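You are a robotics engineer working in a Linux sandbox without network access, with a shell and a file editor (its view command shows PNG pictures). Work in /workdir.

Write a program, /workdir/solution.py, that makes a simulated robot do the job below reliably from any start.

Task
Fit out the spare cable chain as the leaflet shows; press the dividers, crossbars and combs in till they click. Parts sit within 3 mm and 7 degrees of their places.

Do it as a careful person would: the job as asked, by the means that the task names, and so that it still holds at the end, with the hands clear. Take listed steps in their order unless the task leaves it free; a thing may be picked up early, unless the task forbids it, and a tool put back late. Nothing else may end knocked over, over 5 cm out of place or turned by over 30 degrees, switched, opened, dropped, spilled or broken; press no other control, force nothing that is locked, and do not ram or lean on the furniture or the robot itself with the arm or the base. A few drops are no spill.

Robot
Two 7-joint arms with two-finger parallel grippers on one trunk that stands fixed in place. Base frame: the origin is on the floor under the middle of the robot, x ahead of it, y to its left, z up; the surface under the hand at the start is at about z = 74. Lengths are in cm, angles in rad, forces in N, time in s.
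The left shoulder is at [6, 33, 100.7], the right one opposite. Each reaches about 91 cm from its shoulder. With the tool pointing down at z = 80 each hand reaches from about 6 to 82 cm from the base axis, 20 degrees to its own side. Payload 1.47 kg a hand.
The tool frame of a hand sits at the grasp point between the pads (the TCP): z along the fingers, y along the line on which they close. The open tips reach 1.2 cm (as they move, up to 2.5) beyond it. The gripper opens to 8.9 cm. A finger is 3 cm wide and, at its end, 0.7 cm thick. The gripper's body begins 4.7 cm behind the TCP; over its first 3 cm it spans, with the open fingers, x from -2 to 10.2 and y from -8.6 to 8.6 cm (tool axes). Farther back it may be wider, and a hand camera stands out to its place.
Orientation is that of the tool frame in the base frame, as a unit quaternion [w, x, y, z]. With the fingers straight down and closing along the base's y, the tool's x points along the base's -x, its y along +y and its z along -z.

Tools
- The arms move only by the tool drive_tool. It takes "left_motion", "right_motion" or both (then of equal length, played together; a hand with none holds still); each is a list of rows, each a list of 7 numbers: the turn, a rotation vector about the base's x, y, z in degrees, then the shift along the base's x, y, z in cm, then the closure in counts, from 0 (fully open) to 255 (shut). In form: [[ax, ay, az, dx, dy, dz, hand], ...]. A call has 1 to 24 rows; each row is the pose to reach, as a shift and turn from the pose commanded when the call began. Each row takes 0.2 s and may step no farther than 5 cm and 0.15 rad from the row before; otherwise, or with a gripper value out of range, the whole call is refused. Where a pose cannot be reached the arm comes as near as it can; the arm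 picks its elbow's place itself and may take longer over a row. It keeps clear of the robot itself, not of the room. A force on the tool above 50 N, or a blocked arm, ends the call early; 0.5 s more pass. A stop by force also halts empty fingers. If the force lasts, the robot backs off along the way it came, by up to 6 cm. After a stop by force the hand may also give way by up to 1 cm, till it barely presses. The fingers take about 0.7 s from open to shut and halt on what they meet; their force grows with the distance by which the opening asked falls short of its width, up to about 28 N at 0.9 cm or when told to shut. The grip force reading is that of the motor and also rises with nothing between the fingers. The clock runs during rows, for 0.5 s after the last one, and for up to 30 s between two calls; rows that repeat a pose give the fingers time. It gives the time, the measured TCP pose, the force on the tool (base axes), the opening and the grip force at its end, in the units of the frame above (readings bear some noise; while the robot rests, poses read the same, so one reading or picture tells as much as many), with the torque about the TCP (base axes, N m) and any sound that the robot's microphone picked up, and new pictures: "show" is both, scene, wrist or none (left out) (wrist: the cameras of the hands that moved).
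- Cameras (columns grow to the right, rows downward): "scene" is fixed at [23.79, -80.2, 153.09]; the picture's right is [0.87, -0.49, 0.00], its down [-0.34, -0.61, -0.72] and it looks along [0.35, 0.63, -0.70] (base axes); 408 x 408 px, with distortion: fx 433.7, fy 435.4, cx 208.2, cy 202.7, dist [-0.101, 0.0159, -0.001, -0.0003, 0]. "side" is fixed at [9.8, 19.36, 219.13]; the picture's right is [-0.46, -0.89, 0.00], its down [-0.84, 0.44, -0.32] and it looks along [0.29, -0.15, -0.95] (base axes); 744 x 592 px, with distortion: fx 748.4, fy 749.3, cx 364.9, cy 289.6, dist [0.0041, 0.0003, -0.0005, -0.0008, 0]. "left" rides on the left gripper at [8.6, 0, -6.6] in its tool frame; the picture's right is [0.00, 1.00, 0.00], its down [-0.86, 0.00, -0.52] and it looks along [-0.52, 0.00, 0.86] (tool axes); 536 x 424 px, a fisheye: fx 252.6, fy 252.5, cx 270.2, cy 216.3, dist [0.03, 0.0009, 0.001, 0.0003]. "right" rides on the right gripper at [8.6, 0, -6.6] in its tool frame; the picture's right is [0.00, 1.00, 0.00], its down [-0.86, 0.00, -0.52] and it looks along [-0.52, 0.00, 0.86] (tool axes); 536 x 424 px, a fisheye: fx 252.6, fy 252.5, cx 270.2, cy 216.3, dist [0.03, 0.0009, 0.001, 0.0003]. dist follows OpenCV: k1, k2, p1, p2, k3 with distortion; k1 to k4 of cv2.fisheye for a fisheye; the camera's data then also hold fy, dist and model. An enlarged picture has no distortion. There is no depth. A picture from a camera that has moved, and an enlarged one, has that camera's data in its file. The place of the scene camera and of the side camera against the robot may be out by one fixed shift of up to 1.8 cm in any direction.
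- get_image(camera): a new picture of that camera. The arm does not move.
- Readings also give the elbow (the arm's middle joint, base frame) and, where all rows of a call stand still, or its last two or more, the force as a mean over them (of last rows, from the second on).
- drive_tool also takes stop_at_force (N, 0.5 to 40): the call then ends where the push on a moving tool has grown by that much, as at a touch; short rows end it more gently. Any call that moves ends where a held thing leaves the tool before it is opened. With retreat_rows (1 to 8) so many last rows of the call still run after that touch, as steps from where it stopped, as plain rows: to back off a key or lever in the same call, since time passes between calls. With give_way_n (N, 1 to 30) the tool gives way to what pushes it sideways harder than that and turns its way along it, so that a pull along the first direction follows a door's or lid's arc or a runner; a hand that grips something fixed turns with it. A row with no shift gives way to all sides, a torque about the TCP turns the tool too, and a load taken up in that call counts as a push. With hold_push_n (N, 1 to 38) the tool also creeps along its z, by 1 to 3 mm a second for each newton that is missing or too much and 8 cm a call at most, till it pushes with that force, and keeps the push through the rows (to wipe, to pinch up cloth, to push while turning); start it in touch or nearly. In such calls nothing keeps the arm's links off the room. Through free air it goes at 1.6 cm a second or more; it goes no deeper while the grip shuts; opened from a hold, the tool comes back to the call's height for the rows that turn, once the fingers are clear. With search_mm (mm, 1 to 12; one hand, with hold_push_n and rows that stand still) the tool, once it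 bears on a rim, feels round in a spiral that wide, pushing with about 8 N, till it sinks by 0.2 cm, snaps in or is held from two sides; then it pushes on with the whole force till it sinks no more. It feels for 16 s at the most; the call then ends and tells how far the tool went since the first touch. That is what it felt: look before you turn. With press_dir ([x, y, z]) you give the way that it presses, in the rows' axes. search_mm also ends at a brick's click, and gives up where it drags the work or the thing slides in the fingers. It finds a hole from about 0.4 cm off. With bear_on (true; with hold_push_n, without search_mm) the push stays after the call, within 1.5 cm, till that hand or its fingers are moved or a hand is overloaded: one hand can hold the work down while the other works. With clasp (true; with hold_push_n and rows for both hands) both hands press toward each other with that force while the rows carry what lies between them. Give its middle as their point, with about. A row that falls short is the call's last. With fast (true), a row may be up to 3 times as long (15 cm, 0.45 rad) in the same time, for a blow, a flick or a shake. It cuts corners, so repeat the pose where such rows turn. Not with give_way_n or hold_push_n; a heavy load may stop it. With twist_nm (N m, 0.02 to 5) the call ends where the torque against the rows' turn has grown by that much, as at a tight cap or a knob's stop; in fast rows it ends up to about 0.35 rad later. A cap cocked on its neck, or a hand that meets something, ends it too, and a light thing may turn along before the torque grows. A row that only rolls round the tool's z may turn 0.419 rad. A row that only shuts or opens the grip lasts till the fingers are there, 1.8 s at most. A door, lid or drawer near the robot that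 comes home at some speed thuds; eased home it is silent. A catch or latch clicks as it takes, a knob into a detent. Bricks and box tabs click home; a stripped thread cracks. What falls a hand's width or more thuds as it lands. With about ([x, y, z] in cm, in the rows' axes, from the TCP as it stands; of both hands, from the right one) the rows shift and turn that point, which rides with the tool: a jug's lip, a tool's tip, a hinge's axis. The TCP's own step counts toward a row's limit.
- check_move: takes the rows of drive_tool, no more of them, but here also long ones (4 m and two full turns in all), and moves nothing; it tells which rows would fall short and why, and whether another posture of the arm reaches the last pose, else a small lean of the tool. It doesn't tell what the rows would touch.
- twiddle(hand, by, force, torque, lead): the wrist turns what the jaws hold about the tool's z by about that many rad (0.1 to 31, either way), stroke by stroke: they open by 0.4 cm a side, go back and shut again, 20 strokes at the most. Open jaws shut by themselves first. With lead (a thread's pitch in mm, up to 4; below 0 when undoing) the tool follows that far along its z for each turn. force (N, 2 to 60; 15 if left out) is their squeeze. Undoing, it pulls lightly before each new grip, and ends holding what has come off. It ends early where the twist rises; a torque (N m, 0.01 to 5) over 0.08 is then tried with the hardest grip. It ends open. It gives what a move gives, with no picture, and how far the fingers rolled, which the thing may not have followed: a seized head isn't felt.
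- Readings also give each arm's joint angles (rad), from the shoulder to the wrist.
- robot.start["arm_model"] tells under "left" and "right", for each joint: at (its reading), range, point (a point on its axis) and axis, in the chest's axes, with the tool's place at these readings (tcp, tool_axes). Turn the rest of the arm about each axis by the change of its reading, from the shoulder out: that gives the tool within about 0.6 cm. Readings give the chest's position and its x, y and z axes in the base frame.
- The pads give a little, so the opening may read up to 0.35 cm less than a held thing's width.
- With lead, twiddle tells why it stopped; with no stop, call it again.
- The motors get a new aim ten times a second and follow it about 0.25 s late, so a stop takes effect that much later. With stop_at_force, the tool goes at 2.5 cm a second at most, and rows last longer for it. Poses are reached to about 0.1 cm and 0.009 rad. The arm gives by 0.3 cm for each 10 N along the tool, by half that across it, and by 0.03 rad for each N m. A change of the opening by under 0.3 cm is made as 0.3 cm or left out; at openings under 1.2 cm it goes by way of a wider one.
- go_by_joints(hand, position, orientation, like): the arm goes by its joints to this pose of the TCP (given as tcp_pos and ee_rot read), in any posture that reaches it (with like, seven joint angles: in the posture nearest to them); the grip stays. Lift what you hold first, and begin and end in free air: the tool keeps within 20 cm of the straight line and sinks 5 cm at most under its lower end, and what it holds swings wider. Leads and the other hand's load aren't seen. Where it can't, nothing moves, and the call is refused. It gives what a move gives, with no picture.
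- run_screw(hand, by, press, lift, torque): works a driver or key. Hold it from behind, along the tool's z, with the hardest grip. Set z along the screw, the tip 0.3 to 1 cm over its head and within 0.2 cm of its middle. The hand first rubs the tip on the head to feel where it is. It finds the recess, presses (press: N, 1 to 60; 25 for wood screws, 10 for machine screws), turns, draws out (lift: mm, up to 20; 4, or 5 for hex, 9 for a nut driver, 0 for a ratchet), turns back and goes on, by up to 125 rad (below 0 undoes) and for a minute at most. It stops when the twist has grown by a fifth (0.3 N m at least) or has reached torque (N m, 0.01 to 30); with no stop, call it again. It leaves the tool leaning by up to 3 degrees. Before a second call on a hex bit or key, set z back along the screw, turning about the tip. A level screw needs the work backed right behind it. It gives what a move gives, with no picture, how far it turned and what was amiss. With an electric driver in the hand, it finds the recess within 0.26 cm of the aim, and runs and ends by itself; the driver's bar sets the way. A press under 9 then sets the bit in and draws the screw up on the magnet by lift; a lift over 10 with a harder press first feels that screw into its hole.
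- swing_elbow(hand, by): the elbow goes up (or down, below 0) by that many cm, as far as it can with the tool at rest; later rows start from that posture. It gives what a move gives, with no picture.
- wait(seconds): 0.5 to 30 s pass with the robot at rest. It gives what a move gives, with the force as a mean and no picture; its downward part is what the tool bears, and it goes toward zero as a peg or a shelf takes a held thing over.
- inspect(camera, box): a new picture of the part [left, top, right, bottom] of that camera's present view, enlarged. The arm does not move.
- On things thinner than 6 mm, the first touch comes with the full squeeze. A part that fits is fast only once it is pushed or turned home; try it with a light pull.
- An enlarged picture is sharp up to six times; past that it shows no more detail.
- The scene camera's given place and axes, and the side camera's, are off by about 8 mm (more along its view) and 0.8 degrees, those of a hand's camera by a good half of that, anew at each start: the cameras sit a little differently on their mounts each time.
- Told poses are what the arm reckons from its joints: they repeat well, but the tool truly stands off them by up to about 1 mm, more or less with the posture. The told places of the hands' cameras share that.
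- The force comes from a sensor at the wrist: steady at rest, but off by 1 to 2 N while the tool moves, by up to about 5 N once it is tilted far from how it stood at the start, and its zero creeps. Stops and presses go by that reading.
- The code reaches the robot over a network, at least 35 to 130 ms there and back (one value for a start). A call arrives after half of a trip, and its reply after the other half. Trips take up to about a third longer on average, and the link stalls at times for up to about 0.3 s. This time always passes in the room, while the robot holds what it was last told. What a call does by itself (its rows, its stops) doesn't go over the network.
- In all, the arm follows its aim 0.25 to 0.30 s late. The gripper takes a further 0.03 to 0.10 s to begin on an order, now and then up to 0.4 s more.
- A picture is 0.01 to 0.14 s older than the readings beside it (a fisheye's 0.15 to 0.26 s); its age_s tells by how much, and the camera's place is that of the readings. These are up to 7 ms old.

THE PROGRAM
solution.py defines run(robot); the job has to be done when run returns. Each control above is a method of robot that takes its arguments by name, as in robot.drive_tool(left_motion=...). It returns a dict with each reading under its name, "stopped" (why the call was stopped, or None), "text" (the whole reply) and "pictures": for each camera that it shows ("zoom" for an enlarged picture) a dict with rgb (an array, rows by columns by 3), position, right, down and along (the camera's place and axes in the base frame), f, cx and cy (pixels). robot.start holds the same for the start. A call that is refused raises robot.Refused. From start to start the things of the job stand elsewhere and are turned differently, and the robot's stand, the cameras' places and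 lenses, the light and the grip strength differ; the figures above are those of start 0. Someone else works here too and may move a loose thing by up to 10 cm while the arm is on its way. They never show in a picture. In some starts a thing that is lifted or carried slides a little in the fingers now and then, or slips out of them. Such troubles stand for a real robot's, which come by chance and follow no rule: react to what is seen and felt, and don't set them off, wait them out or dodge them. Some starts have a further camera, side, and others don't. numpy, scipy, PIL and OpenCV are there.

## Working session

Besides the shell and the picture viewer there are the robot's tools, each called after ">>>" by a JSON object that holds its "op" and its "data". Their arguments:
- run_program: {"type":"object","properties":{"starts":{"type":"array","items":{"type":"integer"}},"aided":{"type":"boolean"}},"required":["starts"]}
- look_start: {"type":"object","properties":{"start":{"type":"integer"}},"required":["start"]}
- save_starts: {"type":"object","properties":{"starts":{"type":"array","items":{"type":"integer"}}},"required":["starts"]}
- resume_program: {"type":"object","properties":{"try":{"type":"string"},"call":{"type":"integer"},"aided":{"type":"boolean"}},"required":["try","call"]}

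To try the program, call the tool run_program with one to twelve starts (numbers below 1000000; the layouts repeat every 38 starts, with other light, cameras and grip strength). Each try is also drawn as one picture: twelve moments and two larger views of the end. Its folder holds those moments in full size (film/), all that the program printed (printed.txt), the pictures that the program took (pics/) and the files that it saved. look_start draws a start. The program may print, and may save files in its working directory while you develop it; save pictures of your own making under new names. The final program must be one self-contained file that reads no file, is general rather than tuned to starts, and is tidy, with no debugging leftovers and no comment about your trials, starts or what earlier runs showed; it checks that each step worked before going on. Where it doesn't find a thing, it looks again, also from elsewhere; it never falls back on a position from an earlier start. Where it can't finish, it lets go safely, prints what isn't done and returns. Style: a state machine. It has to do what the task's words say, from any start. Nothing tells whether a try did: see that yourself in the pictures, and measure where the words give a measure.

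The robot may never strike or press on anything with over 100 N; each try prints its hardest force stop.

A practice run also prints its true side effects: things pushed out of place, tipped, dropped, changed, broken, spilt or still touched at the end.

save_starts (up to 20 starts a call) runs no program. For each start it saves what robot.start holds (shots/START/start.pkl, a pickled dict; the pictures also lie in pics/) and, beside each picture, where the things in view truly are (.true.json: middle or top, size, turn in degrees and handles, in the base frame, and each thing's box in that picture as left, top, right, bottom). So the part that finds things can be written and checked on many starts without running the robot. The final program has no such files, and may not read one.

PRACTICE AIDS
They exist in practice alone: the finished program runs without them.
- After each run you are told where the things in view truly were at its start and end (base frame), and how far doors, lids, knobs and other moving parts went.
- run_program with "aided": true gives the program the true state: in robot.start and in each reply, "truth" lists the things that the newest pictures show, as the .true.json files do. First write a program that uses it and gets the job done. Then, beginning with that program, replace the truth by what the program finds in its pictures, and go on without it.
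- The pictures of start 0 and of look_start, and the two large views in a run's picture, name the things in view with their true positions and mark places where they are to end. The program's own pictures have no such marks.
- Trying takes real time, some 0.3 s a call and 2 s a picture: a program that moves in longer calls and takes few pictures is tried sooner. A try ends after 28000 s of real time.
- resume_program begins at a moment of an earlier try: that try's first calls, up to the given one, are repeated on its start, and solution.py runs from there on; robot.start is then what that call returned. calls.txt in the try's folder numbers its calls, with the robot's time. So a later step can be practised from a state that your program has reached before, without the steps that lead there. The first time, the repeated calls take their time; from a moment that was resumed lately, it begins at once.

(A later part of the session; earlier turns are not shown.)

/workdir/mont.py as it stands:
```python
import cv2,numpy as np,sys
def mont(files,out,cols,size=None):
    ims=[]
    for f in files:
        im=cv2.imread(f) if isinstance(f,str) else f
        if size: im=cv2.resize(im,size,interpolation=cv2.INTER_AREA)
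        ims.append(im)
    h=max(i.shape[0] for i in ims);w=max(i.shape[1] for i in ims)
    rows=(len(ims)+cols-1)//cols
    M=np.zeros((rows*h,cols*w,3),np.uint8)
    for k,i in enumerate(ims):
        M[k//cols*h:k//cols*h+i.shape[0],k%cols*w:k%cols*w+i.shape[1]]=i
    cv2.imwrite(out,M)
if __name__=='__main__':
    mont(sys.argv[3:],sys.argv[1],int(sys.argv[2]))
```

```bash
cd /workdir && cat src/e_world.py
```

```text
# ---------------------------------------------------------------------------
# What stands and lies on the table
# ---------------------------------------------------------------------------
TABLE = 74.0
AREA = np.array([[24.0, -66.0], [102.0, 68.0]])     # corners of the table's top
PLANAR = [0.002, 0.002, 0.2, 1.5, 1.5, 0.05]        # play of a thing that stands on it
PATCH_CELL = 0.25


class Kind:
    """A sort of thing. rests: the ways in which it lies on a flat top."""

    def __init__(self, name, shape, colour, count, rests=()):
        self.name, self.shape, self.colour, self.count, self.rests = name, shape, colour, count, rests


DIVIDERS = Kind("divider", DIVIDER, "grey", 4, [turn(X, 97), turn(Y, 90)])
SHELVES = Kind("shelf", SHELF, "yellow", 2, [np.eye(4)])
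CROSSBARS = Kind("crossbar", CROSSBAR, "blue", 5, [np.eye(4), turn(Y, 180), turn(Y, 90)])
COMBS = Kind("comb", COMB, "orange", 2, [turn(Y, 90)])
PARTS = (SHELVES, COMBS, CROSSBARS, DIVIDERS)
FIXTURES = (Kind("leaflet", LEAFLET, None, 1), Kind("divider holder", DIVIDER_HOLDER, "wood", 1),
            Kind("comb holder", COMB_HOLDER, "wood", 1))


class Thing:
    def __init__(self, kind, T):
        self.kind, self.shape, self.T = kind, kind.shape, T
        self.seat = None        # once it is fitted
        self.shaken = False     # whether it may have come loose since
        self.setbacks = 0
        self.misses = []        # the tool poses with which it could not be picked up

    @property
    def place(self):
        return self.T[:3, 3]


class Relief:
    """A height map of some bodies on the table."""
    CELL = 0.15

    def __init__(self, bodies, floor=TABLE):
        self.heights = np.full(np.ceil((AREA[1] - AREA[0]) / self.CELL).astype(int)[::-1], floor, np.float32)
        self.grown = {0: self.heights}
        for shape, T in bodies:
            for corners, faces in zip(shape.solids, shape.faces):
                tops = faces @ inverse(T)
                tops = tops[tops[:, 2] > 0.1]
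                tops = -tops / tops[:, 2:3]
                corners = apply(T, corners)
                slopes = np.c_[tops[:, :2] * self.CELL, tops[:, :2] @ AREA[0] + tops[:, 3]]
                paint(self.heights, (corners[:, :2] - AREA[0]) / self.CELL,
                      np.vstack([slopes, [0, 0, corners[:, 2].max()]]))

    def clearance(self, points, margin=0.0):
        """How high the points lie over whatever is within margin of them sideways."""
        cells = round(margin / self.CELL)
        if cells not in self.grown:
            disc = cv2.getStructuringElement(cv2.MORPH_ELLIPSE, (2 * cells + 1,) * 2)
            self.grown[cells] = cv2.dilate(self.heights, disc)
        rows, columns = self.heights.shape
        u, v = (np.clip((points[..., k] - (AREA[0, k] - self.CELL / 2)) / self.CELL, 0, n - 1).astype(np.int32)
                for k, n in ((0, columns), (1, rows)))
        return points[..., 2] - self.grown[cells].take(v * columns + u)

    def settled(self, shape, poses):
        """The poses, raised or lowered till the shape rests on the relief."""
        poses = poses.copy()
        poses[:, 2, 3] -= self.clearance(apply(poses, shape.skin(shape.radius / 3))).min(1)
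        return poses


def patches(views, colour, height, least):
    """The patches of a colour in the plane at that height, as arrays of points, the largest first."""
    xs, ys = (np.arange(a, b, PATCH_CELL) for a, b in AREA.T)
    grid = np.stack(np.broadcast_arrays(xs[:, None], ys, height), -1)
    tinted, seen = np.zeros((2, *grid.shape[:2]))
    for view in views:
        reach = view.on_plane(box((0, view.size[0]), (0, view.size[1]), 0)[:, :2], height)[:, :2]
        low, high = (np.maximum((bound - AREA[0]) / PATCH_CELL, 0).astype(int) for bound in (reach.min(0), reach.max(0)))
        part = np.s_[low[0]:high[0], low[1]:high[1]]
        if grid[part].size:
            shown = view.shows(grid[part])
            tinted[part] += shown * sample(view.tint(colour), view.project(grid[part]))
            seen[part] += shown
    mask = cv2.morphologyEx((tinted > 0.4 * seen + 0.01).astype(np.uint8), cv2.MORPH_OPEN, np.ones((2, 2), np.uint8))
    count, labels = cv2.connectedComponents(cv2.dilate(mask, np.ones((3, 3), np.uint8)))
    labels *= mask
    sizes = np.bincount(labels.ravel(), minlength=count) * PATCH_CELL ** 2
    return [grid[labels == k] for k in 1 + np.argsort(-sizes[1:]) if sizes[k] >= least]


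def rectangle(points, sides):
    """The pose of the rectangle (sides along its x and y) that covers most of the points, and their area."""
    best = (0, None)
    size = np.round(np.array(sides) / PATCH_CELL).astype(int)
    for T in turn(Z, np.arange(-90, 90, 2.0)):
        flat = (points @ T[:3, :3])[:, :2]
        low = flat.min(0)
        bins = [np.arange(a, b + 2 * PATCH_CELL, PATCH_CELL) for a, b in zip(low, flat.max(0))]
        counts = np.histogram2d(*flat.T, bins)[0].astype(np.float32)
        covered = cv2.boxFilter(counts, -1, tuple(map(int, size[::-1])), normalize=False, borderType=cv2.BORDER_CONSTANT)
        if covered.max() > best[0]:
            middle = np.argwhere(covered >= 0.998 * covered.max()).mean(0)
            best = covered.max(), T @ shift(low + (middle + 0.25) * PATCH_CELL, 0)
    return best[1], best[0] * PATCH_CELL ** 2


class World:
    def __init__(self):
        self.chain = self.anchor = None     # the chain's pose: as the latest close view shows it, and as surveyed
        self.things = []

    def of(self, kind):
        return [thing for thing in self.things if thing.kind is kind]

    def loose(self):
        return [thing for thing in self.things if thing.kind in PARTS and thing.seat is None]

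    def missing(self):
        return self.chain is None or any(len(self.of(kind)) < kind.count for kind in PARTS + FIXTURES)

    def strays(self):
        """The loose parts that lie in or on the chain."""
        return [thing for thing in self.loose() if
                (np.abs(apply(inverse(self.chain) @ thing.T, thing.shape.skin(1.0))[:, :2]) < [5.2, 20.5]).all(1).any()]

    def burdens(self, thing):
        """The loose parts that lie on top of this one."""
        own = Relief([(thing.shape, thing.T)], TABLE - 9)
        return [other for other in self.loose() if other is not thing and other.place[2] > thing.place[2]
                and (own.clearance(apply(other.T, other.shape.skin(0.4))) < 8).mean() > 0.04]

    def crowding(self, thing):
        """How high, on average, the things round a part stand over the table."""
        points = apply(thing.T, thing.shape.skin(1.0))
        return (points[:, 2] - self.relief(thing).clearance(points, 2.4)).mean() - TABLE

    def bodies(self, skip=None, near=None, within=0.0):
        found = [(thing.shape, thing.T) for thing in self.things if thing is not skip]
        if self.chain is not None:
            found += [(CHAIN_FLOOR, self.chain), (CHAIN_WALLS, self.chain)]
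        return [(shape, T) for shape, T in found
                if near is None or np.linalg.norm(T[:3, 3] - near) < shape.radius + within]

    def relief(self, skip=None):
        return Relief(self.bodies(skip))

    def best_views(self, views, shape, T, scale, count, skip=None, slack=1.5):
        """Cuts of the views that show most of the shape at T."""
        points = apply(T, shape.skin(shape.radius / 3))
        blockers = self.bodies(skip, T[:3, 3], shape.radius + 12)
        rated = []
        for view in sorted(views, key=lambda v: -v.holds(v.project(points)).mean())[:count + 3]:
            cut = view.cut(T[:3, 3], shape.radius + slack, scale, blockers)
            if cut:
                share = cut.shows(points, 0.5).mean()
                rated.append((share, share * view.scale(T[:3, 3]) ** 0.5 * unit(view.eye - T[:3, 3])[2], cut))
        return [cut for share, _, cut in sorted(rated, key=lambda r: -r[1]) if share > 0.2][:count]

    def update(self, views):
        """Check what is known against views of (part of) the table, and look for what is missing."""
        if self.chain is None and not self.find_chain(views):
            return
        self.things = [thing for thing in self.things if thing.seat is not None or self.confirm(thing, views)]
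        for kind in FIXTURES:
            if not self.of(kind):
                self.find_fixture(kind, views)
        for least in (0.7, 0.5):
            for kind in PARTS:
                while len(self.of(kind)) < kind.count and self.find_parts(kind, views, least):
                    pass

    def confirm(self, thing, views):
        """Whether the thing may still be where it was."""
        shape = thing.shape
        cuts = self.best_views(views, shape, thing.T, 14, 2, thing)
        points = apply(thing.T, shape.skin(shape.radius / 3))
        if not cuts or cuts[0].shows(points, 0.5).mean() < 0.6:
            return True
        spread = [0.1] * 3 + [0.3] * 3 if thing.kind.rests else PLANAR
        fit = fit_edges(shape, thing.T, cuts, (0.4, 0.25, 0.15, 0.1), belief(thing.T, spread), 0.1)
        if fit.score > 0.5 and apart(shape, fit.T, thing.T) > 0.4:
            thing.T = fit.T
        return fit.score > 0.5

    def verify(self, thing, T, view, spread):
        """The fit of a thing in one close view, within about the spread (base axes) of T; None if
        the view shows too little of it."""
        cut = view.cut(T[:3, 3], thing.shape.radius + 1.5, 40, self.bodies(thing, T[:3, 3], 15))
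        if not cut or cut.shows(apply(T, thing.shape.skin(thing.shape.radius / 5)), 0.5).mean() < 0.3:
            return None
        T = best_shift(thing.shape, T, [cut], spread, 0.06)
        return fit_edges(thing.shape, T, [cut], (0.15, 0.12, 0.08, 0.06, 0.05), belief(T, [0.03] * 3 + list(spread)))

    def relocate(self, thing, views):
        """Refine a loose part's pose, and what stands near it, on close views. Tells whether it is there."""
        shape, kind = thing.shape, thing.kind
        if (np.abs(apply(inverse(self.chain), thing.place)[:2]) < [11, 25]).all():
            self.refit_chain(views, thing.place, None)
        ground = Ground(self, thing)
        guesses = [thing.T]
        fresh = self.fit_patch(kind, apply(thing.T, shape.skin(0.5)), views, ground, thing)
        guesses += [fresh.T] if fresh else []
        fits = []
        for guess in guesses:
            cuts = self.best_views(views, shape, guess, 30, 2, thing)
            if cuts:
                fits.append(ground.fit(kind, guess, cuts, [cut.tint(kind.colour) for cut in cuts]))
        fit = max(fits, key=lambda f: f.score, default=None)
        if fit is None or fit.score < 0.5:
            return False
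        thing.T = fit.T
        thing.score = fit.score
        return True

    def refit_chain(self, views, place, skip):
        """Refine the chain's pose on what close views show of it round a place."""
        blockers = [body for body in self.bodies(skip, place, 20) if body[0] is not CHAIN_FLOOR]
        cuts = list(filter(None, (view.cut(place, 10, 30, blockers) for view in views)))
        start = best_shift(CHAIN_FLOOR, self.anchor, cuts, [0.25, 0.25, 0.08], 0.07)
        fit = fit_edges(CHAIN_FLOOR, start, cuts, (0.12, 0.1, 0.08, 0.06, 0.05),
                        belief(self.anchor, [0.002, 0.002, 0.004, 0.2, 0.2, 0.05]), 0.03 * (len(cuts) > 1))
        good = fit.score > 0.35 and fit.count > 60
        if good:
            self.chain = fit.T
            for thing in self.things:
                if thing.seat is not None:
                    thing.T = self.chain @ thing.seat
        return good

    def find_chain(self, views):
        for patch in patches([view.reduced(0.4) for view in views], "black", TABLE + 2.5, 150):
            guess, area = rectangle(patch, (11.6, 40.7))
            if area > 0.6 * len(patch) * PATCH_CELL ** 2:
                guess = shift(0, 0, TABLE) @ guess
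                cuts = self.best_views(views, CHAIN_FLOOR, guess, 12, 6)
                fits = []
                for start in guess @ pose(pos=[[-1, 0, 0], [0, 0, 0], [1, 0, 0]]):
                    walled = [cut.reduced(1, [(CHAIN_WALLS, start)]) for cut in cuts]
                    fits.append(fit_edges(CHAIN_FLOOR, start, walled, (1.2, 0.8, 0.5, 0.3, 0.15, 0.1),
                                          belief(start, PLANAR), 0.05))
                fit = max(fits, key=lambda f: f.score)
                if fit.score > 0.35:
                    self.chain = self.anchor = pose(fit.T[:3, :3], [*fit.T[:2, 3], TABLE])
                    return True
        return False

    def find_fixture(self, kind, views):
        shape, guesses = kind.shape, []
        if kind.colour:
            sides = np.ptp(shape.corners, axis=0)[:2]
            small = [view.reduced(0.4, self.bodies()) for view in views]
            for patch in patches(small, kind.colour, TABLE + 1.3, 0.5 * sides.prod()):
                T, area = rectangle(patch, sides)
                if area > 0.55 * sides.prod():
                    guesses += list(shift(0, 0, TABLE) @ T @ shape.alike)
        else:
            spots = [[x, y, TABLE] for x in np.arange(80, 102, 1.5) for y in np.arange(-30, 35, 2.0)]
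            grid = (pose(pos=spots)[:, None] @ turn(Z, np.arange(-21, 22, 3.0))).reshape(-1, 4, 4)
            cuts = self.best_views(views, shape, shift(np.mean(spots, 0)), 3, 6, slack=15)
            guesses = search(shape, grid, cuts, PLANAR, None, 60, 3, 4.0) if cuts else []
        fits = [fit_edges(shape, T, self.best_views(views, shape, T, 10, 4), (0.8, 0.5, 0.3, 0.15, 0.1),
                          belief(T, PLANAR), 0.3) for T in guesses]
        fit = max(fits, key=lambda f: f.score, default=None)
        if fit and fit.score > (0.3 if kind.colour else 0.45):
            self.things.append(Thing(kind, fit.T))
            self.things[-1].score = fit.score

    def find_parts(self, kind, views, least):
        """Fit the part to the patches of its colour that nothing known explains, and keep the fits
        that score at least that much. Tells whether there were any."""
        height = TABLE + (2.2 if kind is SHELVES else 1.2)
        small = [view.reduced(0.5, [body for body in self.bodies() if body[0] is LEAFLET]) for view in views]
        taken = Relief([(thing.shape, thing.T) for thing in self.of(kind)], TABLE - 1)
        smallest = 0.1 * kind.shape.radius ** 2
        rest = [patch[taken.clearance(patch, 0.9) > height - TABLE + 0.5]
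                for patch in patches(small, kind.colour, height, smallest)[:kind.count + 8]]
        ground, known = Ground(self), len(self.things)
        fits = [self.fit_patch(kind, patch, views, ground) for patch in rest if len(patch) * PATCH_CELL ** 2 > smallest]
        for fit in sorted(filter(None, fits), key=lambda f: -f.score):
            free = all(apart(kind.shape, fit.T, other.T) > 1.5 for other in self.of(kind))
            if DEBUG: print("   cand", kind.name, fit.T[:3, 3].round(1), "%.2f" % fit.score, fit.terms)
            if fit.score > least and free and len(self.of(kind)) < kind.count:
                self.things.append(Thing(kind, fit.T))
                self.things[-1].score = fit.score
        return len(self.things) > known

    def fit_patch(self, kind, patch, views, ground, skip=None):
        """The likeliest pose of a part on a patch: lying flat if that fits well, else leaning."""
        shape, middle = kind.shape, patch.mean(0)
        doubt = 0.15 + 0.5 * max(0.0, shape.radius - np.linalg.norm(patch - middle, axis=1).max())
        cuts = self.best_views(views, shape, shift(middle), 14, 3, skip, np.ptp(patch, axis=0).max() / 4 + doubt)
        if not cuts:
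            return None
        tints = [cut.tint(kind.colour) for cut in cuts]
        rounds = [(np.repeat(turn(Z, np.arange(0, 360, 6.0)) @ rest, 30, 0), ground.fixed, 60) for rest in kind.rests]
        rounds.append((pose(Rotation.random(8000, RANDOM).as_matrix()), ground.whole, 200))
        best = None
        for turns, relief, keep in rounds:
            spots = middle + (patch[RANDOM.choice(len(patch), len(turns))] - middle) * RANDOM.random((len(turns), 1))
            guesses = relief.settled(shape, pose(pos=RANDOM.normal(spots, doubt)) @ turns)
            for guess in search(shape, guesses, cuts[:2], [0.3] * 3 + [0.5] * 3, tints[:2], keep, 3, 1.5):
                fit = ground.fit(kind, guess, cuts, tints)
                best = fit if best is None or fit.score > best.score else best
            if best.score > 0.8:
                break
        return best


class Ground:
    """What a loose part may rest on: the fixtures, or these and the other parts."""

    def __init__(self, world, skip=None):
        loose = [thing.shape for thing in world.things if thing.kind in PARTS]
        self.fixed = Relief([body for body in world.bodies() if body[0] not in loose])
        self.whole = world.relief(skip)

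    def unrest(self, shape, T):
        """By how much (cm) the shape at T sinks into the fixtures, or lacks support round its centre of mass."""
        points = apply(T, shape.skin(shape.radius / 8))
        ways = turn(Z, np.arange(0, 360, 30.0))[:, :3, 0]
        beyond = (points - apply(T, shape.middle)) @ ways.T > -0.1
        lacking = np.where(beyond, self.whole.clearance(points, 0.15)[:, None], 9).min(0).max()
        return max(lacking - 0.15, -np.percentile(self.fixed.clearance(points), 4) - 0.15, 0)

    def fit(self, kind, guess, cuts, tints):
        """Refine a loose part's pose, both free and laid flat, and rate how well it fits and rests."""
        shape = kind.shape
        reaches = np.geomspace(0.35, 1.8 / max(cut.scale(guess[:3, 3]) for cut in cuts), 5)
        points = apply(guess, shape.skin(shape.radius / 3))
        level_ground = np.ptp(points[:, 2] - self.whole.clearance(points, 0.3)) < 0.1
        priors = [(belief(guess, [0.15] * 3 + [0.3] * 3), 0.15 if level_ground else 0.03)]
        for rank, rest in enumerate(kind.rests):
            ups = (rest @ shape.alike)[:, 2, :3] @ guess[:3, :3].T
            up = ups[ups[:, 2].argmax()]
            if angle(up, Z) < 35:
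                level = turn(np.cross(up, Z), angle(up, Z))[:3, :3]
                flat = self.fixed.settled(shape, pose(level @ guess[:3, :3], guess[:3, 3])[None])[0]
                priors.append((belief(flat, [0.005, 0.005, 0.2, 0.5, 0.5, 0.05]), 0.05 * (rank > 0)))
        fits = []
        for prior, odds in priors:
            fit = fit_edges(shape, prior[0], cuts, reaches, prior, 0.05)
            colour = np.mean([colour_merit(shape, fit.T, cut, tint) for cut, tint in zip(cuts, tints)])
            fit.terms = np.round([fit.score, colour, self.unrest(shape, fit.T), odds], 2)
            fit.score = 0.7 * fit.score + 0.3 * colour - 0.25 * min(self.unrest(shape, fit.T), 1) - odds
            fits.append(fit)
        return max(fits, key=lambda f: f.score)


DEBUG = False
```

```bash
cd /workdir && cat src/f_arm.py; cat rp.py t4.py t8.py ed.py lg.sh
```

```text
# ---------------------------------------------------------------------------
# The arms
# ---------------------------------------------------------------------------
class Setback(Exception):
    """A step did not work out; the job has to take stock."""


class Refusal(Setback):
    """The robot would not do a move."""


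class Kinematics:
    REST = np.array([0, 0, 0, 1.8, 0, 1.2, 0.0])
    EASE = np.array([0.3, 0.3, 1.0, 0.3, 0.6, 0.3, 0.2])      # how much each joint should stay near its rest
    SPAN = 64.4                                               # from shoulder to wrist, at the most
    YIELD = 1.7 / np.array([1500, 1500, 1000, 1000, 1000, 800, 800])  # rad for each N m

    def __init__(self, model, chest):
        self.at = np.array(model["at"])
        self.low, self.high = np.array(model["range"]).T
        self.points = apply(chest, model["point"])
        self.axes = unit(model["axis"]) @ chest[:3, :3].T
        axes = np.array(model["tool_axes"])
        self.tool = chest @ frame(axes[2], axes[1], model["tcp"])
        self.skew = np.array([np.cross(np.eye(3), axis) for axis in self.axes])
        self.shoulder = self.points[1]

    def forward(self, q):
        """Tool poses, and points on the joints' axes and these axes, for rows of joint angles."""
        q = (np.atleast_2d(q) - self.at)[..., None, None]
        steps = np.eye(3) + np.sin(q) * self.skew + (1 - np.cos(q)) * (self.skew @ self.skew)
        R, t = np.tile(np.eye(3), (len(q), 1, 1)), np.zeros((len(q), 3))
        points, axes = np.empty((2, len(q), 7, 3))
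        for j in range(7):
            points[:, j], axes[:, j] = R @ self.points[j] + t, R @ self.axes[j]
            R = R @ steps[:, j]
            t = points[:, j] - R @ self.points[j]
        return pose(R, t) @ self.tool, points, axes

    def solve(self, goals, q, steps, relax=0.0):
        """Joint angles for the goals, starting from q, and which of them get there."""
        for k in range(steps):
            T, points, axes = self.forward(q)
            turned = Rotation.from_matrix(goals[:, :3, :3] @ T[:, :3, :3].transpose(0, 2, 1)).as_rotvec()
            error = np.c_[(goals - T)[:, :3, 3] / 30, turned]
            Jt = np.concatenate([np.cross(axes, T[:, None, :3, 3] - points) / 30, axes], 2)
            J = Jt.transpose(0, 2, 1)
            drift = (relax * (k < steps - 8) * self.EASE * (self.REST - q))[..., None]
            step = (drift + Jt @ np.linalg.solve(J @ Jt + 1e-3 * np.eye(6), error[..., None] - J @ drift))[..., 0]
            step /= np.maximum(1, np.abs(step).max(1, keepdims=True) / 0.6)
            q = np.clip(q + step, self.low + 0.08, self.high - 0.08)
        return q, np.linalg.norm(error, axis=1) < 0.003

    def stretch(self, T):
        """How far from the shoulder the wrist has to be at least, with the tool at T."""
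        line = T[..., :3, 3] - self.shoulder
        along = (line * T[..., :3, 2]).sum(-1)
        return np.hypot(along - 24.7, np.linalg.norm(np.cross(line, T[..., :3, 2]), axis=-1) - 7.6)

    def postures(self, paths):
        """For each path of tool poses the easiest joint angles to begin it with, and their strain
        (infinite where the path cannot be followed)."""
        seeds = np.array([self.REST + [a, 0.3, 0, 0, 0, 0, b] for a in (-0.5, 0.5) for b in (-2.2, 0, 2.2)])
        paths = np.repeat(paths, len(seeds), 0)
        first, good = self.solve(paths[:, 0], np.tile(seeds, (len(paths) // len(seeds), 1)), 32, 0.3)
        q, strain = first, 0
        for k in range(paths.shape[1]):
            if k:
                before, (q, there) = q, self.solve(paths[:, k], q, 10)
                good &= there & (np.abs(q - before).max(1) < 1.2)
            good &= self.stretch(paths[:, k]) < self.SPAN
            cramped = np.maximum(0.35 - np.minimum(q - self.low, self.high - q), 0).sum(1)
            strain = np.maximum(strain, 0.3 * (((q - self.REST) * self.EASE) ** 2).sum(1) + 3 * cramped
                                + 0.1 * np.maximum(self.stretch(paths[:, k]) - self.SPAN + 4, 0) ** 2)
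        strain = np.where(good, strain, np.inf).reshape(-1, len(seeds))
        return first.reshape(-1, len(seeds), 7)[np.arange(len(strain)), strain.argmin(1)], strain.min(1)

    def give(self, q, force):
        """The turn (rad) and shift (cm) by which the arm gives under a force (N) on the tool."""
        T, points, axes = (value[0] for value in self.forward(q))
        lever = np.cross(axes, T[:3, 3] - points)
        bend = self.YIELD * (lever @ force) / 100
        return np.r_[bend @ axes, bend @ lever]


class Link:
    """The line to the robot, with its latest readings and the clicks and pops heard so far."""

    def __init__(self, robot):
        self.robot, self.readings = robot, dict(robot.start)
        self.clicks, self.pops, self.settled = 0, 0, True

    def call(self, tool, **arguments):
        try:
            reply = getattr(self.robot, tool)(**arguments)
        except self.robot.Refused as refusal:
            raise Refusal(f"{tool} was refused: {refusal}") from None
        self.readings.update(reply)
        self.settled = tool in ("wait", "inspect")
        heard = " ".join(line for line in reply["text"].splitlines() if line.startswith("heard"))
        self.clicks += heard.count("snap") + heard.count("click")
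        self.pops += heard.count("pop")
        return reply

    def settle(self):
        if not self.settled:
            self.call("wait", seconds=0.5)


class Arm:
    def __init__(self, link, hand):
        self.link, self.hand = link, hand
        self.side = 1 if hand == "left" else -1
        start = link.readings
        self.joints = Kinematics(start["arm_model"][hand],
                                 pose(np.transpose(start["chest axes"]), start["chest position"]))
        self.lens = {key: start["pictures"][hand][key] for key in ("f", "cx", "cy")}
        self.frame_size = np.array(start["pictures"][hand]["rgb"].shape[1::-1])
        self.home = shift(36, 40 * self.side, 100) @ HALF_TURN @ DOWN
        self.aim, self.closure = self.T, 0
        self.mount, self.white = MOUNT, None
        self.load = self.pinch = None       # the part in the hand, and how it is held
        self.hold = self.expected = None    # its pose in the tool's frame: as last seen, and as it was gripped

    def reading(self, name):
        return np.array(self.link.readings[f"{self.hand}_{name}"], float)

    @property
    def T(self):
        return pose(Rotation.from_quat(np.roll(self.reading("ee_rot"), -1)).as_matrix(), self.reading("tcp_pos"))

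    @property
    def q(self):
        return self.reading("joint angles")

    @property
    def opening(self):
        return float(self.reading("width"))

    def rows(self, poses):
        turns = Rotation.from_matrix(poses[:, :3, :3] @ self.aim[:3, :3].T).as_rotvec(degrees=True)
        return np.c_[turns, poses[:, :3, 3] - self.aim[:3, 3], [self.closure] * len(poses)].tolist()

    def move(self, goal, step=3.5, **options):
        """Go straight to the goal, at step cm a row. Tells why the move was stopped, if it was."""
        start = self.aim
        length, degrees = gap(start, goal)
        count = int(max(length / step, degrees / 7.5)) + 1
        poses = blend(start, goal, np.arange(1, count + 1) / count)
        for k in range(0, count, 24):
            reply = self.link.call("drive_tool", **{f"{self.hand}_motion": self.rows(poses[k:k + 24])}, **options)
            self.aim = poses[k:k + 24][-1]
            if reply["stopped"]:
                line = (goal - start)[:3, 3]
                self.aim = blend(start, goal, (self.T - start)[:3, 3] @ line / (line @ line)) if length > 0.1 else self.T
                return reply["stopped"]
        return None

    def glide(self, goal, step=3.5):
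        """Go straight to the goal through free air."""
        for _ in range(2):
            length, degrees = gap(self.aim, self.T)
            if length > 0.09 or degrees > 0.7:
                self.aim = self.T
            stopped = self.move(goal, step)
            length, degrees = gap(goal, self.T)
            if stopped:
                raise Setback(f"the {self.hand} arm was stopped: {stopped}")
            if length < 0.12 and degrees < 1:
                return
        if length > 0.4 or degrees > 2.5:
            raise Setback(f"the {self.hand} arm fell {length:.1f} cm and {degrees:.0f} degrees short")

    def swing(self, goal, q):
        """Go to the goal by the joints."""
        turned = Rotation.from_matrix(goal[:3, :3]).as_quat()
        reply = self.link.call("go_by_joints", hand=self.hand, position=goal[:3, 3].tolist(),
                               orientation=np.roll(turned, 1).tolist(), like=q.tolist())
        self.aim = goal if gap(goal, self.T)[0] < 0.15 else self.T
        if reply["stopped"]:
            raise Setback(f"the {self.hand} arm was stopped: {reply['stopped']}")

    def bear(self, force):
        """Move the aim so that the tool, which rests on something, bears on it straight down with that force."""
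        give = 0.85 * self.joints.give(self.q, force * Z - self.reading("force"))
        self.move(pose(twist(-give)[:3, :3] @ self.aim[:3, :3], self.aim[:3, 3] - give[3:]), 1.0)

    def jaws(self, opening):
        self.closure = int(np.clip(round((OPEN - opening) / PER_COUNT), 0, 255)) if opening > 0 else 255
        self.link.call("drive_tool", **{f"{self.hand}_motion": self.rows(np.array([self.aim] * 2))})

    def holds(self, pinch):
        return abs(self.opening - pinch.width) < min(0.35, 0.6 * pinch.width)

    def grip(self, thing, pinch, hold):
        """Shut the jaws on a part, which should then sit at hold in the tool's frame."""
        wide = self.opening
        self.jaws(0)
        if not self.holds(pinch):
            missed = self.opening
            self.jaws(wide)
            raise Setback(f"the jaws shut to {missed:.1f} cm on the {thing.kind.name}, not to {pinch.width:.1f}")
        self.load, self.pinch, self.hold, self.expected = thing, pinch, hold, hold

    def release(self, by):
        self.jaws(self.opening + by)
        self.load = self.pinch = self.hold = None

    def measure(self):
        """Find from a picture how the part sits between the pads."""
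        shape, pinch = self.load.shape, self.pinch
        if not self.holds(pinch):
            raise Setback(f"the {self.load.kind.name} has slipped")
        view = self.zoom((self.T @ self.hold)[:3, 3], shape.radius + 1.0)
        view = View(view.rgb, view.f, view.centre, self.mount, gripper(np.eye(4), pinch.width - 0.1), self.white)
        fit = pinch.see(view, self.expected, self.load.kind.colour)
        if fit.score < 0.4:
            raise Setback(f"the {self.load.kind.name} is not seen in the hand")
        self.hold = fit.T
        if apart(shape, fit.T, self.expected) > 0.3:
            self.expected = fit.T

    def picture(self, box_):
        self.link.settle()
        picture = self.link.call("inspect", camera=self.hand, box=[int(edge) for edge in box_])["pictures"]["zoom"]
        blockers = gripper(self.T, self.opening) + ([(self.load.shape, self.T @ self.hold)] if self.load else [])
        return View(picture["rgb"], picture["f"], (picture["cx"], picture["cy"]), self.T @ self.mount, blockers,
                    self.white)

    def zoom(self, point, radius):
        """An enlarged picture of what lies within radius of the point."""
        local = apply(inverse(self.T @ self.mount), point)
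        off_axis = np.radians(angle(local, Z))
        middle = [self.lens["cx"], self.lens["cy"]] + unit(local[:2]) * self.lens["f"] * off_axis * (1 + 0.03 * off_axis ** 2)
        half = np.clip(self.lens["f"] * np.arctan(radius / np.linalg.norm(local)), 40, 190)
        middle = np.clip(middle, half + 1, self.frame_size - half - 1)
        return self.picture([*(middle - half), *(middle + half)])

    def calibrate(self):
        """Find the camera's mount from how the fingers look to it, against the bare table."""
        views, openings = [], []
        for opening, boxes in ((2.6, [(200, 240, 340, 380)]), (5.7, [(180, 215, 360, 395)]),
                               (OPEN, [(120, 250, 250, 380), (290, 250, 420, 380)])):
            self.jaws(opening)
            for box_ in boxes:
                view = self.picture(box_)
                views.append(View(view.rgb, view.f, view.centre, MOUNT))
                openings.append(self.opening)
        mount = calibrate(views, openings)
        if mount is not None:
            self.mount = mount
        return mount is not None
# replay helper: exec(open('rp.py').read()); job=replay(run,call,until)
OFFLINE=True
exec(open('/workdir/dv.py').read()); exec(compile(open('/workdir/hooks.py').read(),'hooks.py','exec')); hook_states()
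class Done(BaseException): pass
def rundir(r): return sorted(glob.glob('/workdir/runs/%03d_start%s'%(int(str(r).split('_')[0]),str(r).split('_')[1]+'' if '_' in str(r) else '*')))[0]
def tape(r):
    out=[]
    with open(rundir(r)+'/tape.pkl','rb') as f:
        try:
            while True: out.append(pickle.load(f))
        except EOFError: pass
    return out
def unpackr(r): return {**r,'pictures':{k:{**p,'rgb':cv2.imdecode(p['rgb'],1)} for k,p in r['pictures'].items()}}
class Tape:
    class Refused(Exception): pass
    def __init__(s,r,n,until): s.t=[e for e in tape(r) if e[0]>n or (e[0]==n and isinstance(e[2],str))]; s.until=until; s.last=None
    def __getattr__(s,tool):
        def f(**a):
            if not s.t or s.t[0][0]>s.until: raise Done('end of tape')
            if tool=='drive_tool' and s.t[0][1]!=tool and s.last: return {**s.last,'stopped':None,'text':''}
            while tool!='drive_tool' and s.t[0][1]=='drive_tool' and len(s.t)>1: s.t.pop(0)
            n,t,r=s.t.pop(0); NCALL[0]=n-(not isinstance(r,str)); s.last=r
            if t!=tool: raise Done('diverged at %d: %s instead of %s'%(n,tool,t))
            if isinstance(r,str): raise s.Refused(r)
            return unpackr(r)
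        return f
def state(r,n,name='',until=9999):
    f=[f for f in sorted(glob.glob(rundir(r)+'/st/*%s.pkl'%name),key=os.path.getmtime) if int(os.path.basename(f)[:4])<=n]
    n0=int(os.path.basename(f[-1])[:4]); f=[g for g in f if int(os.path.basename(g)[:4])==n0][0]
    return load_state(f,Tape(r,n0,until))
def replay(r,n,until,name=''):
    job=state(r,n,name,until)
    try: job.run()
    except Done as e: log(e)
    return job
def showfits(fits=None,size=420,cols=4,gamma=.6,out='v/a.png'):
    ims=[]
    for n,name,f in FITS if fits is None else fits:
        for k,v in enumerate(f.views):
            im=overlay(v,[(f.shapes[k] if isinstance(f.shapes,list) else f.shapes,f.T)],gamma,size/v.size.max()); cv2.putText(im,'%d %s %.2f'%(n,name,f.score),(2,14),0,.5,(255,0,255),1); ims.append(im[:size,:size])
    mont(ims,out,min(cols,len(ims)))
exec(open('dv.py').read())
A=fakearms(); t0=time.time()
def inchain(W,t): p=apply(inverse(W.chain),t.place); return abs(p[0])<5.5 and abs(p[1])<21
def desc(t,p): return p and '%s %s pinch%d cost %.1f gap %.1f tilt %.0f bite %.2f'%(p.arm.hand,p.sequel,PINCHES[t.kind].index(p.pinch),p.cost,p.opening-p.pinch.width,angle((t.T@p.grasp)[:3,2],-Z),p.pinch.rate(p.grasp[None])[0][0])
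for s in map(int,sys.argv[1:]):
    W=loadworld(s); print('==',s,W.chain[:2,3].round(1))
    for t in W.things:
        if t.kind in PARTS: t.T=Ground(W,t).fixed.settled(t.shape,t.T[None])[0] if abs(Ground(W,t).fixed.settled(t.shape,t.T[None])[0,2,3]-t.T[2,3])<.3 else t.T
    def plan(t,seats):
        t0=time.time(); P=Planner(W,A,t,seats); p=P.pick()
        if p is None or len(sys.argv)==2 or p.sequel=='lay' or p.cost>7 or t.kind is SHELVES: print(' ',t.kind.name,t.place.round(1),'in' if inchain(W,t) else '',desc(t,p),'%.1fs'%(time.time()-t0))
        if p is None or p.cost>13:
            t0=time.time(); d=P.nudge(); d=d and d[1:]; print('      nudge',d and (d[0].hand,(d[2]-d[1])[:2,3].round(1),'tilt %.0f'%angle(d[1][:3,2],-Z),'moves',(d[4]-t.T)[:2,3].round(1),'turn %.0f'%gap(d[4],t.T)[1]),'%.1fs'%(time.time()-t0),end=' ')
            if d: t.T=d[4]; print(desc(t,Planner(W,A,t,seats).pick()))
            else: print()
    for t in sorted(W.strays(),key=lambda t:-t.place[2]):
        plan(t,[]); t.T=shift(0,200,0)@t.T
    for k in (DIVIDERS,SHELVES,CROSSBARS,COMBS):
        for t,seat in zip(W.of(k),SEATS[k]):
            if t.place[1]<100: plan(t,[seat])
            t.T=W.chain@seat
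exec(open('dv.py').read())
out={}
for s in range(38):
    S=pickle.load(open(f'shots/{s}/start.pkl','rb')); p=S['pictures']['scene']
    R=np.c_[p['right'],p['down'],p['along']]; g=p['rgb'].mean(2).astype(np.float32)
    best=[]
    for x in (51.5,56.5,61.5,66.5):
        for y in range(-20,25,5):
            P=np.array([[x+a,y+b,75.5] for a in np.linspace(-5,5,6) for b in np.linspace(-19,19,20)])
            L=(P-p['position'])@R; uv=L[:,:2]/L[:,2:]; r2=(uv**2).sum(1,keepdims=True); uv=uv*(1+p.get('dist',[0])[0]*r2)*p['f']+[p['cx'],p['cy']]
            uv=np.clip(uv.round().astype(int),0,np.array(g.shape[::-1])-1); best.append((np.mean(g[uv[:,1],uv[:,0]]),x,y))
    _,x,y=min(best); out[s]=(x,y)
    T=pickle.load(open(f'worlds/truth{s}.pkl','rb'))
    st=['%s(%.1f,%.1f,%.1f) y%d t%d'%(u['name'].split()[-1][:3],u['centre'][0]-x,u['centre'][1]-y,u['centre'][2]-74,u['yaw'],u['tilt']) for u in T if abs(u['centre'][0]-x)<6 and abs(u['centre'][1]-y)<21]
    far=['%s(%.0f,%.0f)y%d'%(u['name'].split()[-1][:3],*u['centre'][:2],u['yaw']) for u in T if np.hypot(u['centre'][0]-6,abs(u['centre'][1])-33)>78]
    print(s,(x,y),len(T),' '.join(st),'FAR' if far else '',*far)
pickle.dump(out,open('worlds/chains.pkl','wb'))
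def sub(f,a,b):
    import glob
    f=f if '.' in f else glob.glob('/workdir/src/%s_*.py'%f)[0]
    s=open(f).read(); assert s.count(a)==1,(f,s.count(a),a); open(f,'w').write(s.replace(a,b))
def between(f,a,b,new):
    import glob
    f=f if '.' in f else glob.glob('/workdir/src/%s_*.py'%f)[0]
    s=open(f).read(); assert s.count(a)==1,(f,s.count(a),a); i=s.index(a); j=s.index(b,i+1) if b else len(s); open(f,'w').write(s[:i]+new+s[j:])
#!/bin/bash
# lg.sh RUN [all]  : condensed log
d=/workdir/runs/$1; [ -d $d ] || d=$(ls -d /workdir/runs/$1* | tail -1)
if [ -z "$2" ]; then grep -v "^#" $d/log.txt | cut -c1-230; else awk -v a=$2 -v b=$3 '/^#[0-9]/{n=substr($1,2)+0} n>=a&&n<=b' $d/log.txt | grep -v " pic " | sed 's/stopped in row \([0-9]*\) ([a-z]* hand): /STOP\1 /; s/the force on the tool changed by as much as was asked.*got/force/; s/; the commanded pose is now the measured one//; s/.stop_at_force./sf/' | cut -c1-260; fi
```

```bash
cd /workdir && cat dv.py && python t8.py && ls worlds | tr '\n' ' '
```

```text
import glob,pickle,json,time,os,sys
os.environ['OMP_NUM_THREADS']=os.environ['OPENBLAS_NUM_THREADS']='1'
for _f in sorted(glob.glob('/workdir/src/*.py')): exec(compile(open(_f).read(),_f,'exec'))
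np.set_printoptions(precision=3,suppress=True,linewidth=200)
from mont import mont
def getv(s):
    S=pickle.load(open(sorted(glob.glob(f'/workdir/runs/*_start{s}/survey.pkl'))[-1],'rb'))
    for v in S['views']: v['pic']['rgb']=cv2.imdecode(v['pic']['rgb'],1)
    return S
STARTS=[2,4,7,10,12,19,20,23,24,25,29,33]
def overlay(v,items,gamma=.7,scale=1):
    im=np.ascontiguousarray((255*(v.rgb/255)**gamma).astype(np.uint8)[...,::-1])
    if scale!=1: im=cv2.resize(im,None,fx=scale,fy=scale,interpolation=cv2.INTER_CUBIC)
    for sh,T in items:
        p,n,o=edge_samples(sh,T,v,3000)
        for u,oo in zip(v.project(apply(T,p)),o):
            u=np.round((u+.5)*scale-.5).astype(int); im[u[1],u[0]]=(0,255,0) if oo else (0,0,255)
            if scale>1.1: im[u[1]:u[1]+2,u[0]:u[0]+2]=(0,255,0) if oo else (0,0,255)
    return im
def bind(solids,pts):
    C=np.vstack(solids); off=np.cumsum([0]+[len(s) for s in solids])
    I=np.array([(off[k]+i,off[k]+j) for k,s in enumerate(solids) for i,j in itertools.combinations(range(len(s)),2)])
    A=C[I[:,0]];B=C[I[:,1]];D=B-A;L=(D*D).sum(1)+1e-12
    t=((pts[:,None]-A)*D).sum(2)/L
    d=np.linalg.norm(pts[:,None]-A-np.clip(t,0,1)[...,None]*D,axis=2)+1e-5*np.sqrt(L)
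    k=d.argmin(1); t=t[np.arange(len(k)),k]
    base=A[k]+t[:,None]*D[k]
    return I[k],t,pts-base
def mounts(S):
    M={}
    for h in HANDS:
        D=[d for d in S['views'] if d['kind']=='f' and d['hand']==h and d['w']>1]
        V=[View(d['pic']['rgb'],d['pic']['f'],(d['pic']['cx'],d['pic']['cy']),MOUNT) for d in D]
        M[h]=calibrate(V,[d['w'] for d in D])
    return M
def tiles(S,M,upper=True):
    V=[]
    for d in S['views']:
        if d['kind']=='t' and (not upper or d['box'][1]<100):
            p=d['pic']; v=View(p['rgb'],p['f'],(p['cx'],p['cy']),d['T']@M[d['hand']],gripper(d['T'],d['w'])); v.hand=d['hand']; V.append(v)
    for h in HANDS:
        w=table_colour([v.rgb for v in V if v.hand==h])
        for v in V:
            if v.hand==h: v.white=w
    return V
NAMES={'divider':'chain divider','shelf':'chain shelf','crossbar':'chain crossbar','comb':'tie comb','leaflet':'cable chain leaflet'}
def compare(W,truth,verbose=False):
    out=[]; used=set()
    for t in W.things:
        c=[(np.linalg.norm((np.array(u['centre'])-t.place)[:3 if t.kind.rests else 2]),i) for i,u in enumerate(truth) if u['name']==NAMES.get(t.kind.name,t.kind.name)]
        d,i=min(c) if c else (99,None); u=truth[i] if c else {}
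        if d<1.5: used.add(i)
        dt=np.abs(angle((t.T@t.shape.alike)[:,:3,2],Z)-u.get('tilt',0)).min()
        if verbose or d>(.35 if t.kind.rests else .7) or dt>7 or getattr(t,'score',1)<.6: out.append('%s %s d%.2f tilt %d/%d sc%.2f'%(t.kind.name,t.place.round(1),d,angle(t.T[:3,2],Z),u.get('tilt',0),getattr(t,'score',0)))
    out+=['MISS %s %s %d'%(u['name'],u['centre'],u['tilt']) for i,u in enumerate(truth) if i not in used and u['centre'][0]>XMIN]
    return out
XMIN=0
def showthings(W,V,things,n=2,size=220,scale=14):
    ims=[]
    for t in things:
        cuts=W.best_views(V,t.shape,t.T,scale,n,t)
        for c in cuts+cuts[:1]*(n-len(cuts)):
            k=size/c.size.max(); im=overlay(c,[(t.shape,t.T)],.9,k); cv2.putText(im,'%.2f'%getattr(t,'score',0),(2,14),0,.5,(255,0,255),1); ims.append(im[:size,:size])
    return ims
def unpack(d):
    T,w=d['tool'][:2]; v=View(cv2.imdecode(d['rgb'],1),d['f'],d['centre'],d['T'],gripper(T,w),d['white']); v.tool=d['tool']; return v
def get2(s):
    S=pickle.load(open(sorted(glob.glob(f'/workdir/runs/*_start{s}/survey2.pkl'))[-1],'rb')); return [unpack(d) for d in S['views']],S['truth'],S['start']
class FakeLink:
    def __init__(s): s.readings=pickle.load(open('/workdir/shots/0/start.pkl','rb'))
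def fakearms():
    L=FakeLink(); return [Arm(L,h) for h in HANDS]
def loadworld(s):
    ch,th=pickle.load(open(f'/workdir/worlds/{s}.pkl','rb')); W=World(); ch[2,3]=74; W.chain=W.anchor=ch; K={k.name:k for k in PARTS+FIXTURES}
    W.things=[Thing(K[n],T) for n,T in th]; return W
0 (61.5, 0) 14 div(-0.3,-19.3,1.6) y101 t97 div(2.1,-3.2,1.7) y-112 t82 FAR cro(89,26)y-128
1 (56.5, 5) 14 div(-1.0,-14.2,1.4) y157 t80 com(-2.6,0.5,1.8) y-170 t90 
2 (66.5, 15) 14 com(-4.0,4.1,1.8) y-46 t90 FAR div(80,-7)y10
3 (56.5, 10) 15 com(0.0,-4.7,1.8) y-4 t90 
4 (56.5, 5) 14  FAR cro(87,31)y-19
5 (61.5, -5) 15 div(-3.0,-18.7,1.6) y152 t97 FAR com(84,25)y-40
6 (56.5, 0) 15  
7 (56.5, 15) 15  
8 (56.5, 5) 15 div(-0.6,-16.8,1.5) y-108 t104 
9 (56.5, -10) 14 div(-0.4,-15.3,1.6) y154 t93 com(0.1,8.6,1.8) y66 t90 
10 (61.5, 5) 14 div(-2.2,-4.1,1.4) y-19 t90 div(3.1,-14.0,0.6) y-88 t90 com(4.0,1.9,0.9) y0 t96 
11 (56.5, 15) 15  
12 (61.5, 5) 14 div(0.3,-19.1,1.6) y90 t97 FAR cro(86,34)y103
13 (56.5, -5) 15  
14 (56.5, 20) 15 com(1.1,13.9,1.8) y-40 t90 
15 (61.5, -5) 14 div(-0.6,2.2,1.6) y161 t98 div(1.2,-6.2,1.6) y-157 t97 FAR cro(84,21)y176
16 (56.5, 15) 13 div(-0.2,0.8,1.6) y148 t98 
17 (61.5, 15) 14  
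18 (61.5, -5) 13 div(1.1,-11.4,1.6) y104 t97 com(0.7,-1.1,1.8) y-12 t90 
19 (56.5, -10) 14 div(-2.9,-19.4,1.6) y144 t95 div(-2.9,-6.9,1.4) y167 t90 com(1.8,-14.1,1.8) y-168 t90 
20 (66.5, -5) 13 div(4.5,-18.5,0.6) y-112 t90 div(-3.2,-16.3,1.6) y-144 t98 com(-3.5,14.2,1.8) y-20 t90 FAR cro(88,26)y20
21 (61.5, -5) 14 com(1.7,-12.8,1.8) y3 t90 
22 (56.5, 5) 14 div(-2.1,2.8,1.7) y34 t90 FAR cro(89,37)y-73
23 (56.5, 5) 15 div(-0.3,-4.3,1.4) y82 t97 
24 (61.5, 10) 14 div(-0.9,-13.0,1.6) y-162 t90 div(-3.3,-16.7,1.3) y179 t111 FAR cro(86,43)y17 com(88,-26)y154
25 (61.5, -5) 15 com(0.4,-20.8,1.6) y-90 t116 
26 (61.5, 10) 14  
27 (66.5, -10) 15 com(-4.2,8.9,1.8) y-17 t90 
28 (56.5, 0) 13 com(-0.2,-7.8,1.8) y-141 t90 
29 (56.5, 5) 15 div(-3.1,-10.3,1.6) y9 t97 FAR cro(92,40)y90
30 (56.5, 5) 15 com(-0.4,14.5,1.8) y36 t90 
31 (61.5, 15) 15 div(-2.0,-6.3,1.5) y-1 t103 FAR cro(92,42)y49
32 (56.5, 0) 15 div(2.5,-19.2,1.6) y76 t97 FAR cro(84,30)y-63
33 (61.5, 5) 15 div(2.5,-5.7,1.6) y-47 t97 com(2.3,5.3,1.8) y14 t90 FAR com(85,36)y175
34 (61.5, 15) 13 div(-3.0,-11.1,1.5) y-10 t74 FAR com(89,44)y91
35 (61.5, 5) 13 com(1.4,-19.7,1.8) y-70 t90 
36 (56.5, 5) 15 div(-1.8,-3.4,1.6) y-30 t93 div(1.1,-18.0,1.6) y-78 t97 FAR cro(85,34)y25 com(86,-28)y-30
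37 (56.5, 0) 13 div(-0.7,-12.4,1.6) y-142 t97 com(-0.7,9.7,1.8) y-29 t90 
0.pkl 10.pkl 12.pkl 19.pkl 2.pkl 20.pkl 23.pkl 24.pkl 25.pkl 29.pkl 33.pkl 4.pkl 7.pkl chains.pkl truth0.pkl truth1.pkl truth10.pkl truth11.pkl truth12.pkl truth13.pkl truth14.pkl truth15.pkl truth16.pkl truth17.pkl truth18.pkl truth19.pkl truth2.pkl truth20.pkl truth21.pkl truth22.pkl truth23.pkl truth24.pkl truth25.pkl truth26.pkl truth27.pkl truth28.pkl truth29.pkl truth3.pkl truth30.pkl truth31.pkl truth32.pkl truth33.pkl truth34.pkl truth35.pkl truth36.pkl truth37.pkl truth4.pkl truth5.pkl truth6.pkl truth7.pkl truth8.pkl truth9.pkl 
```

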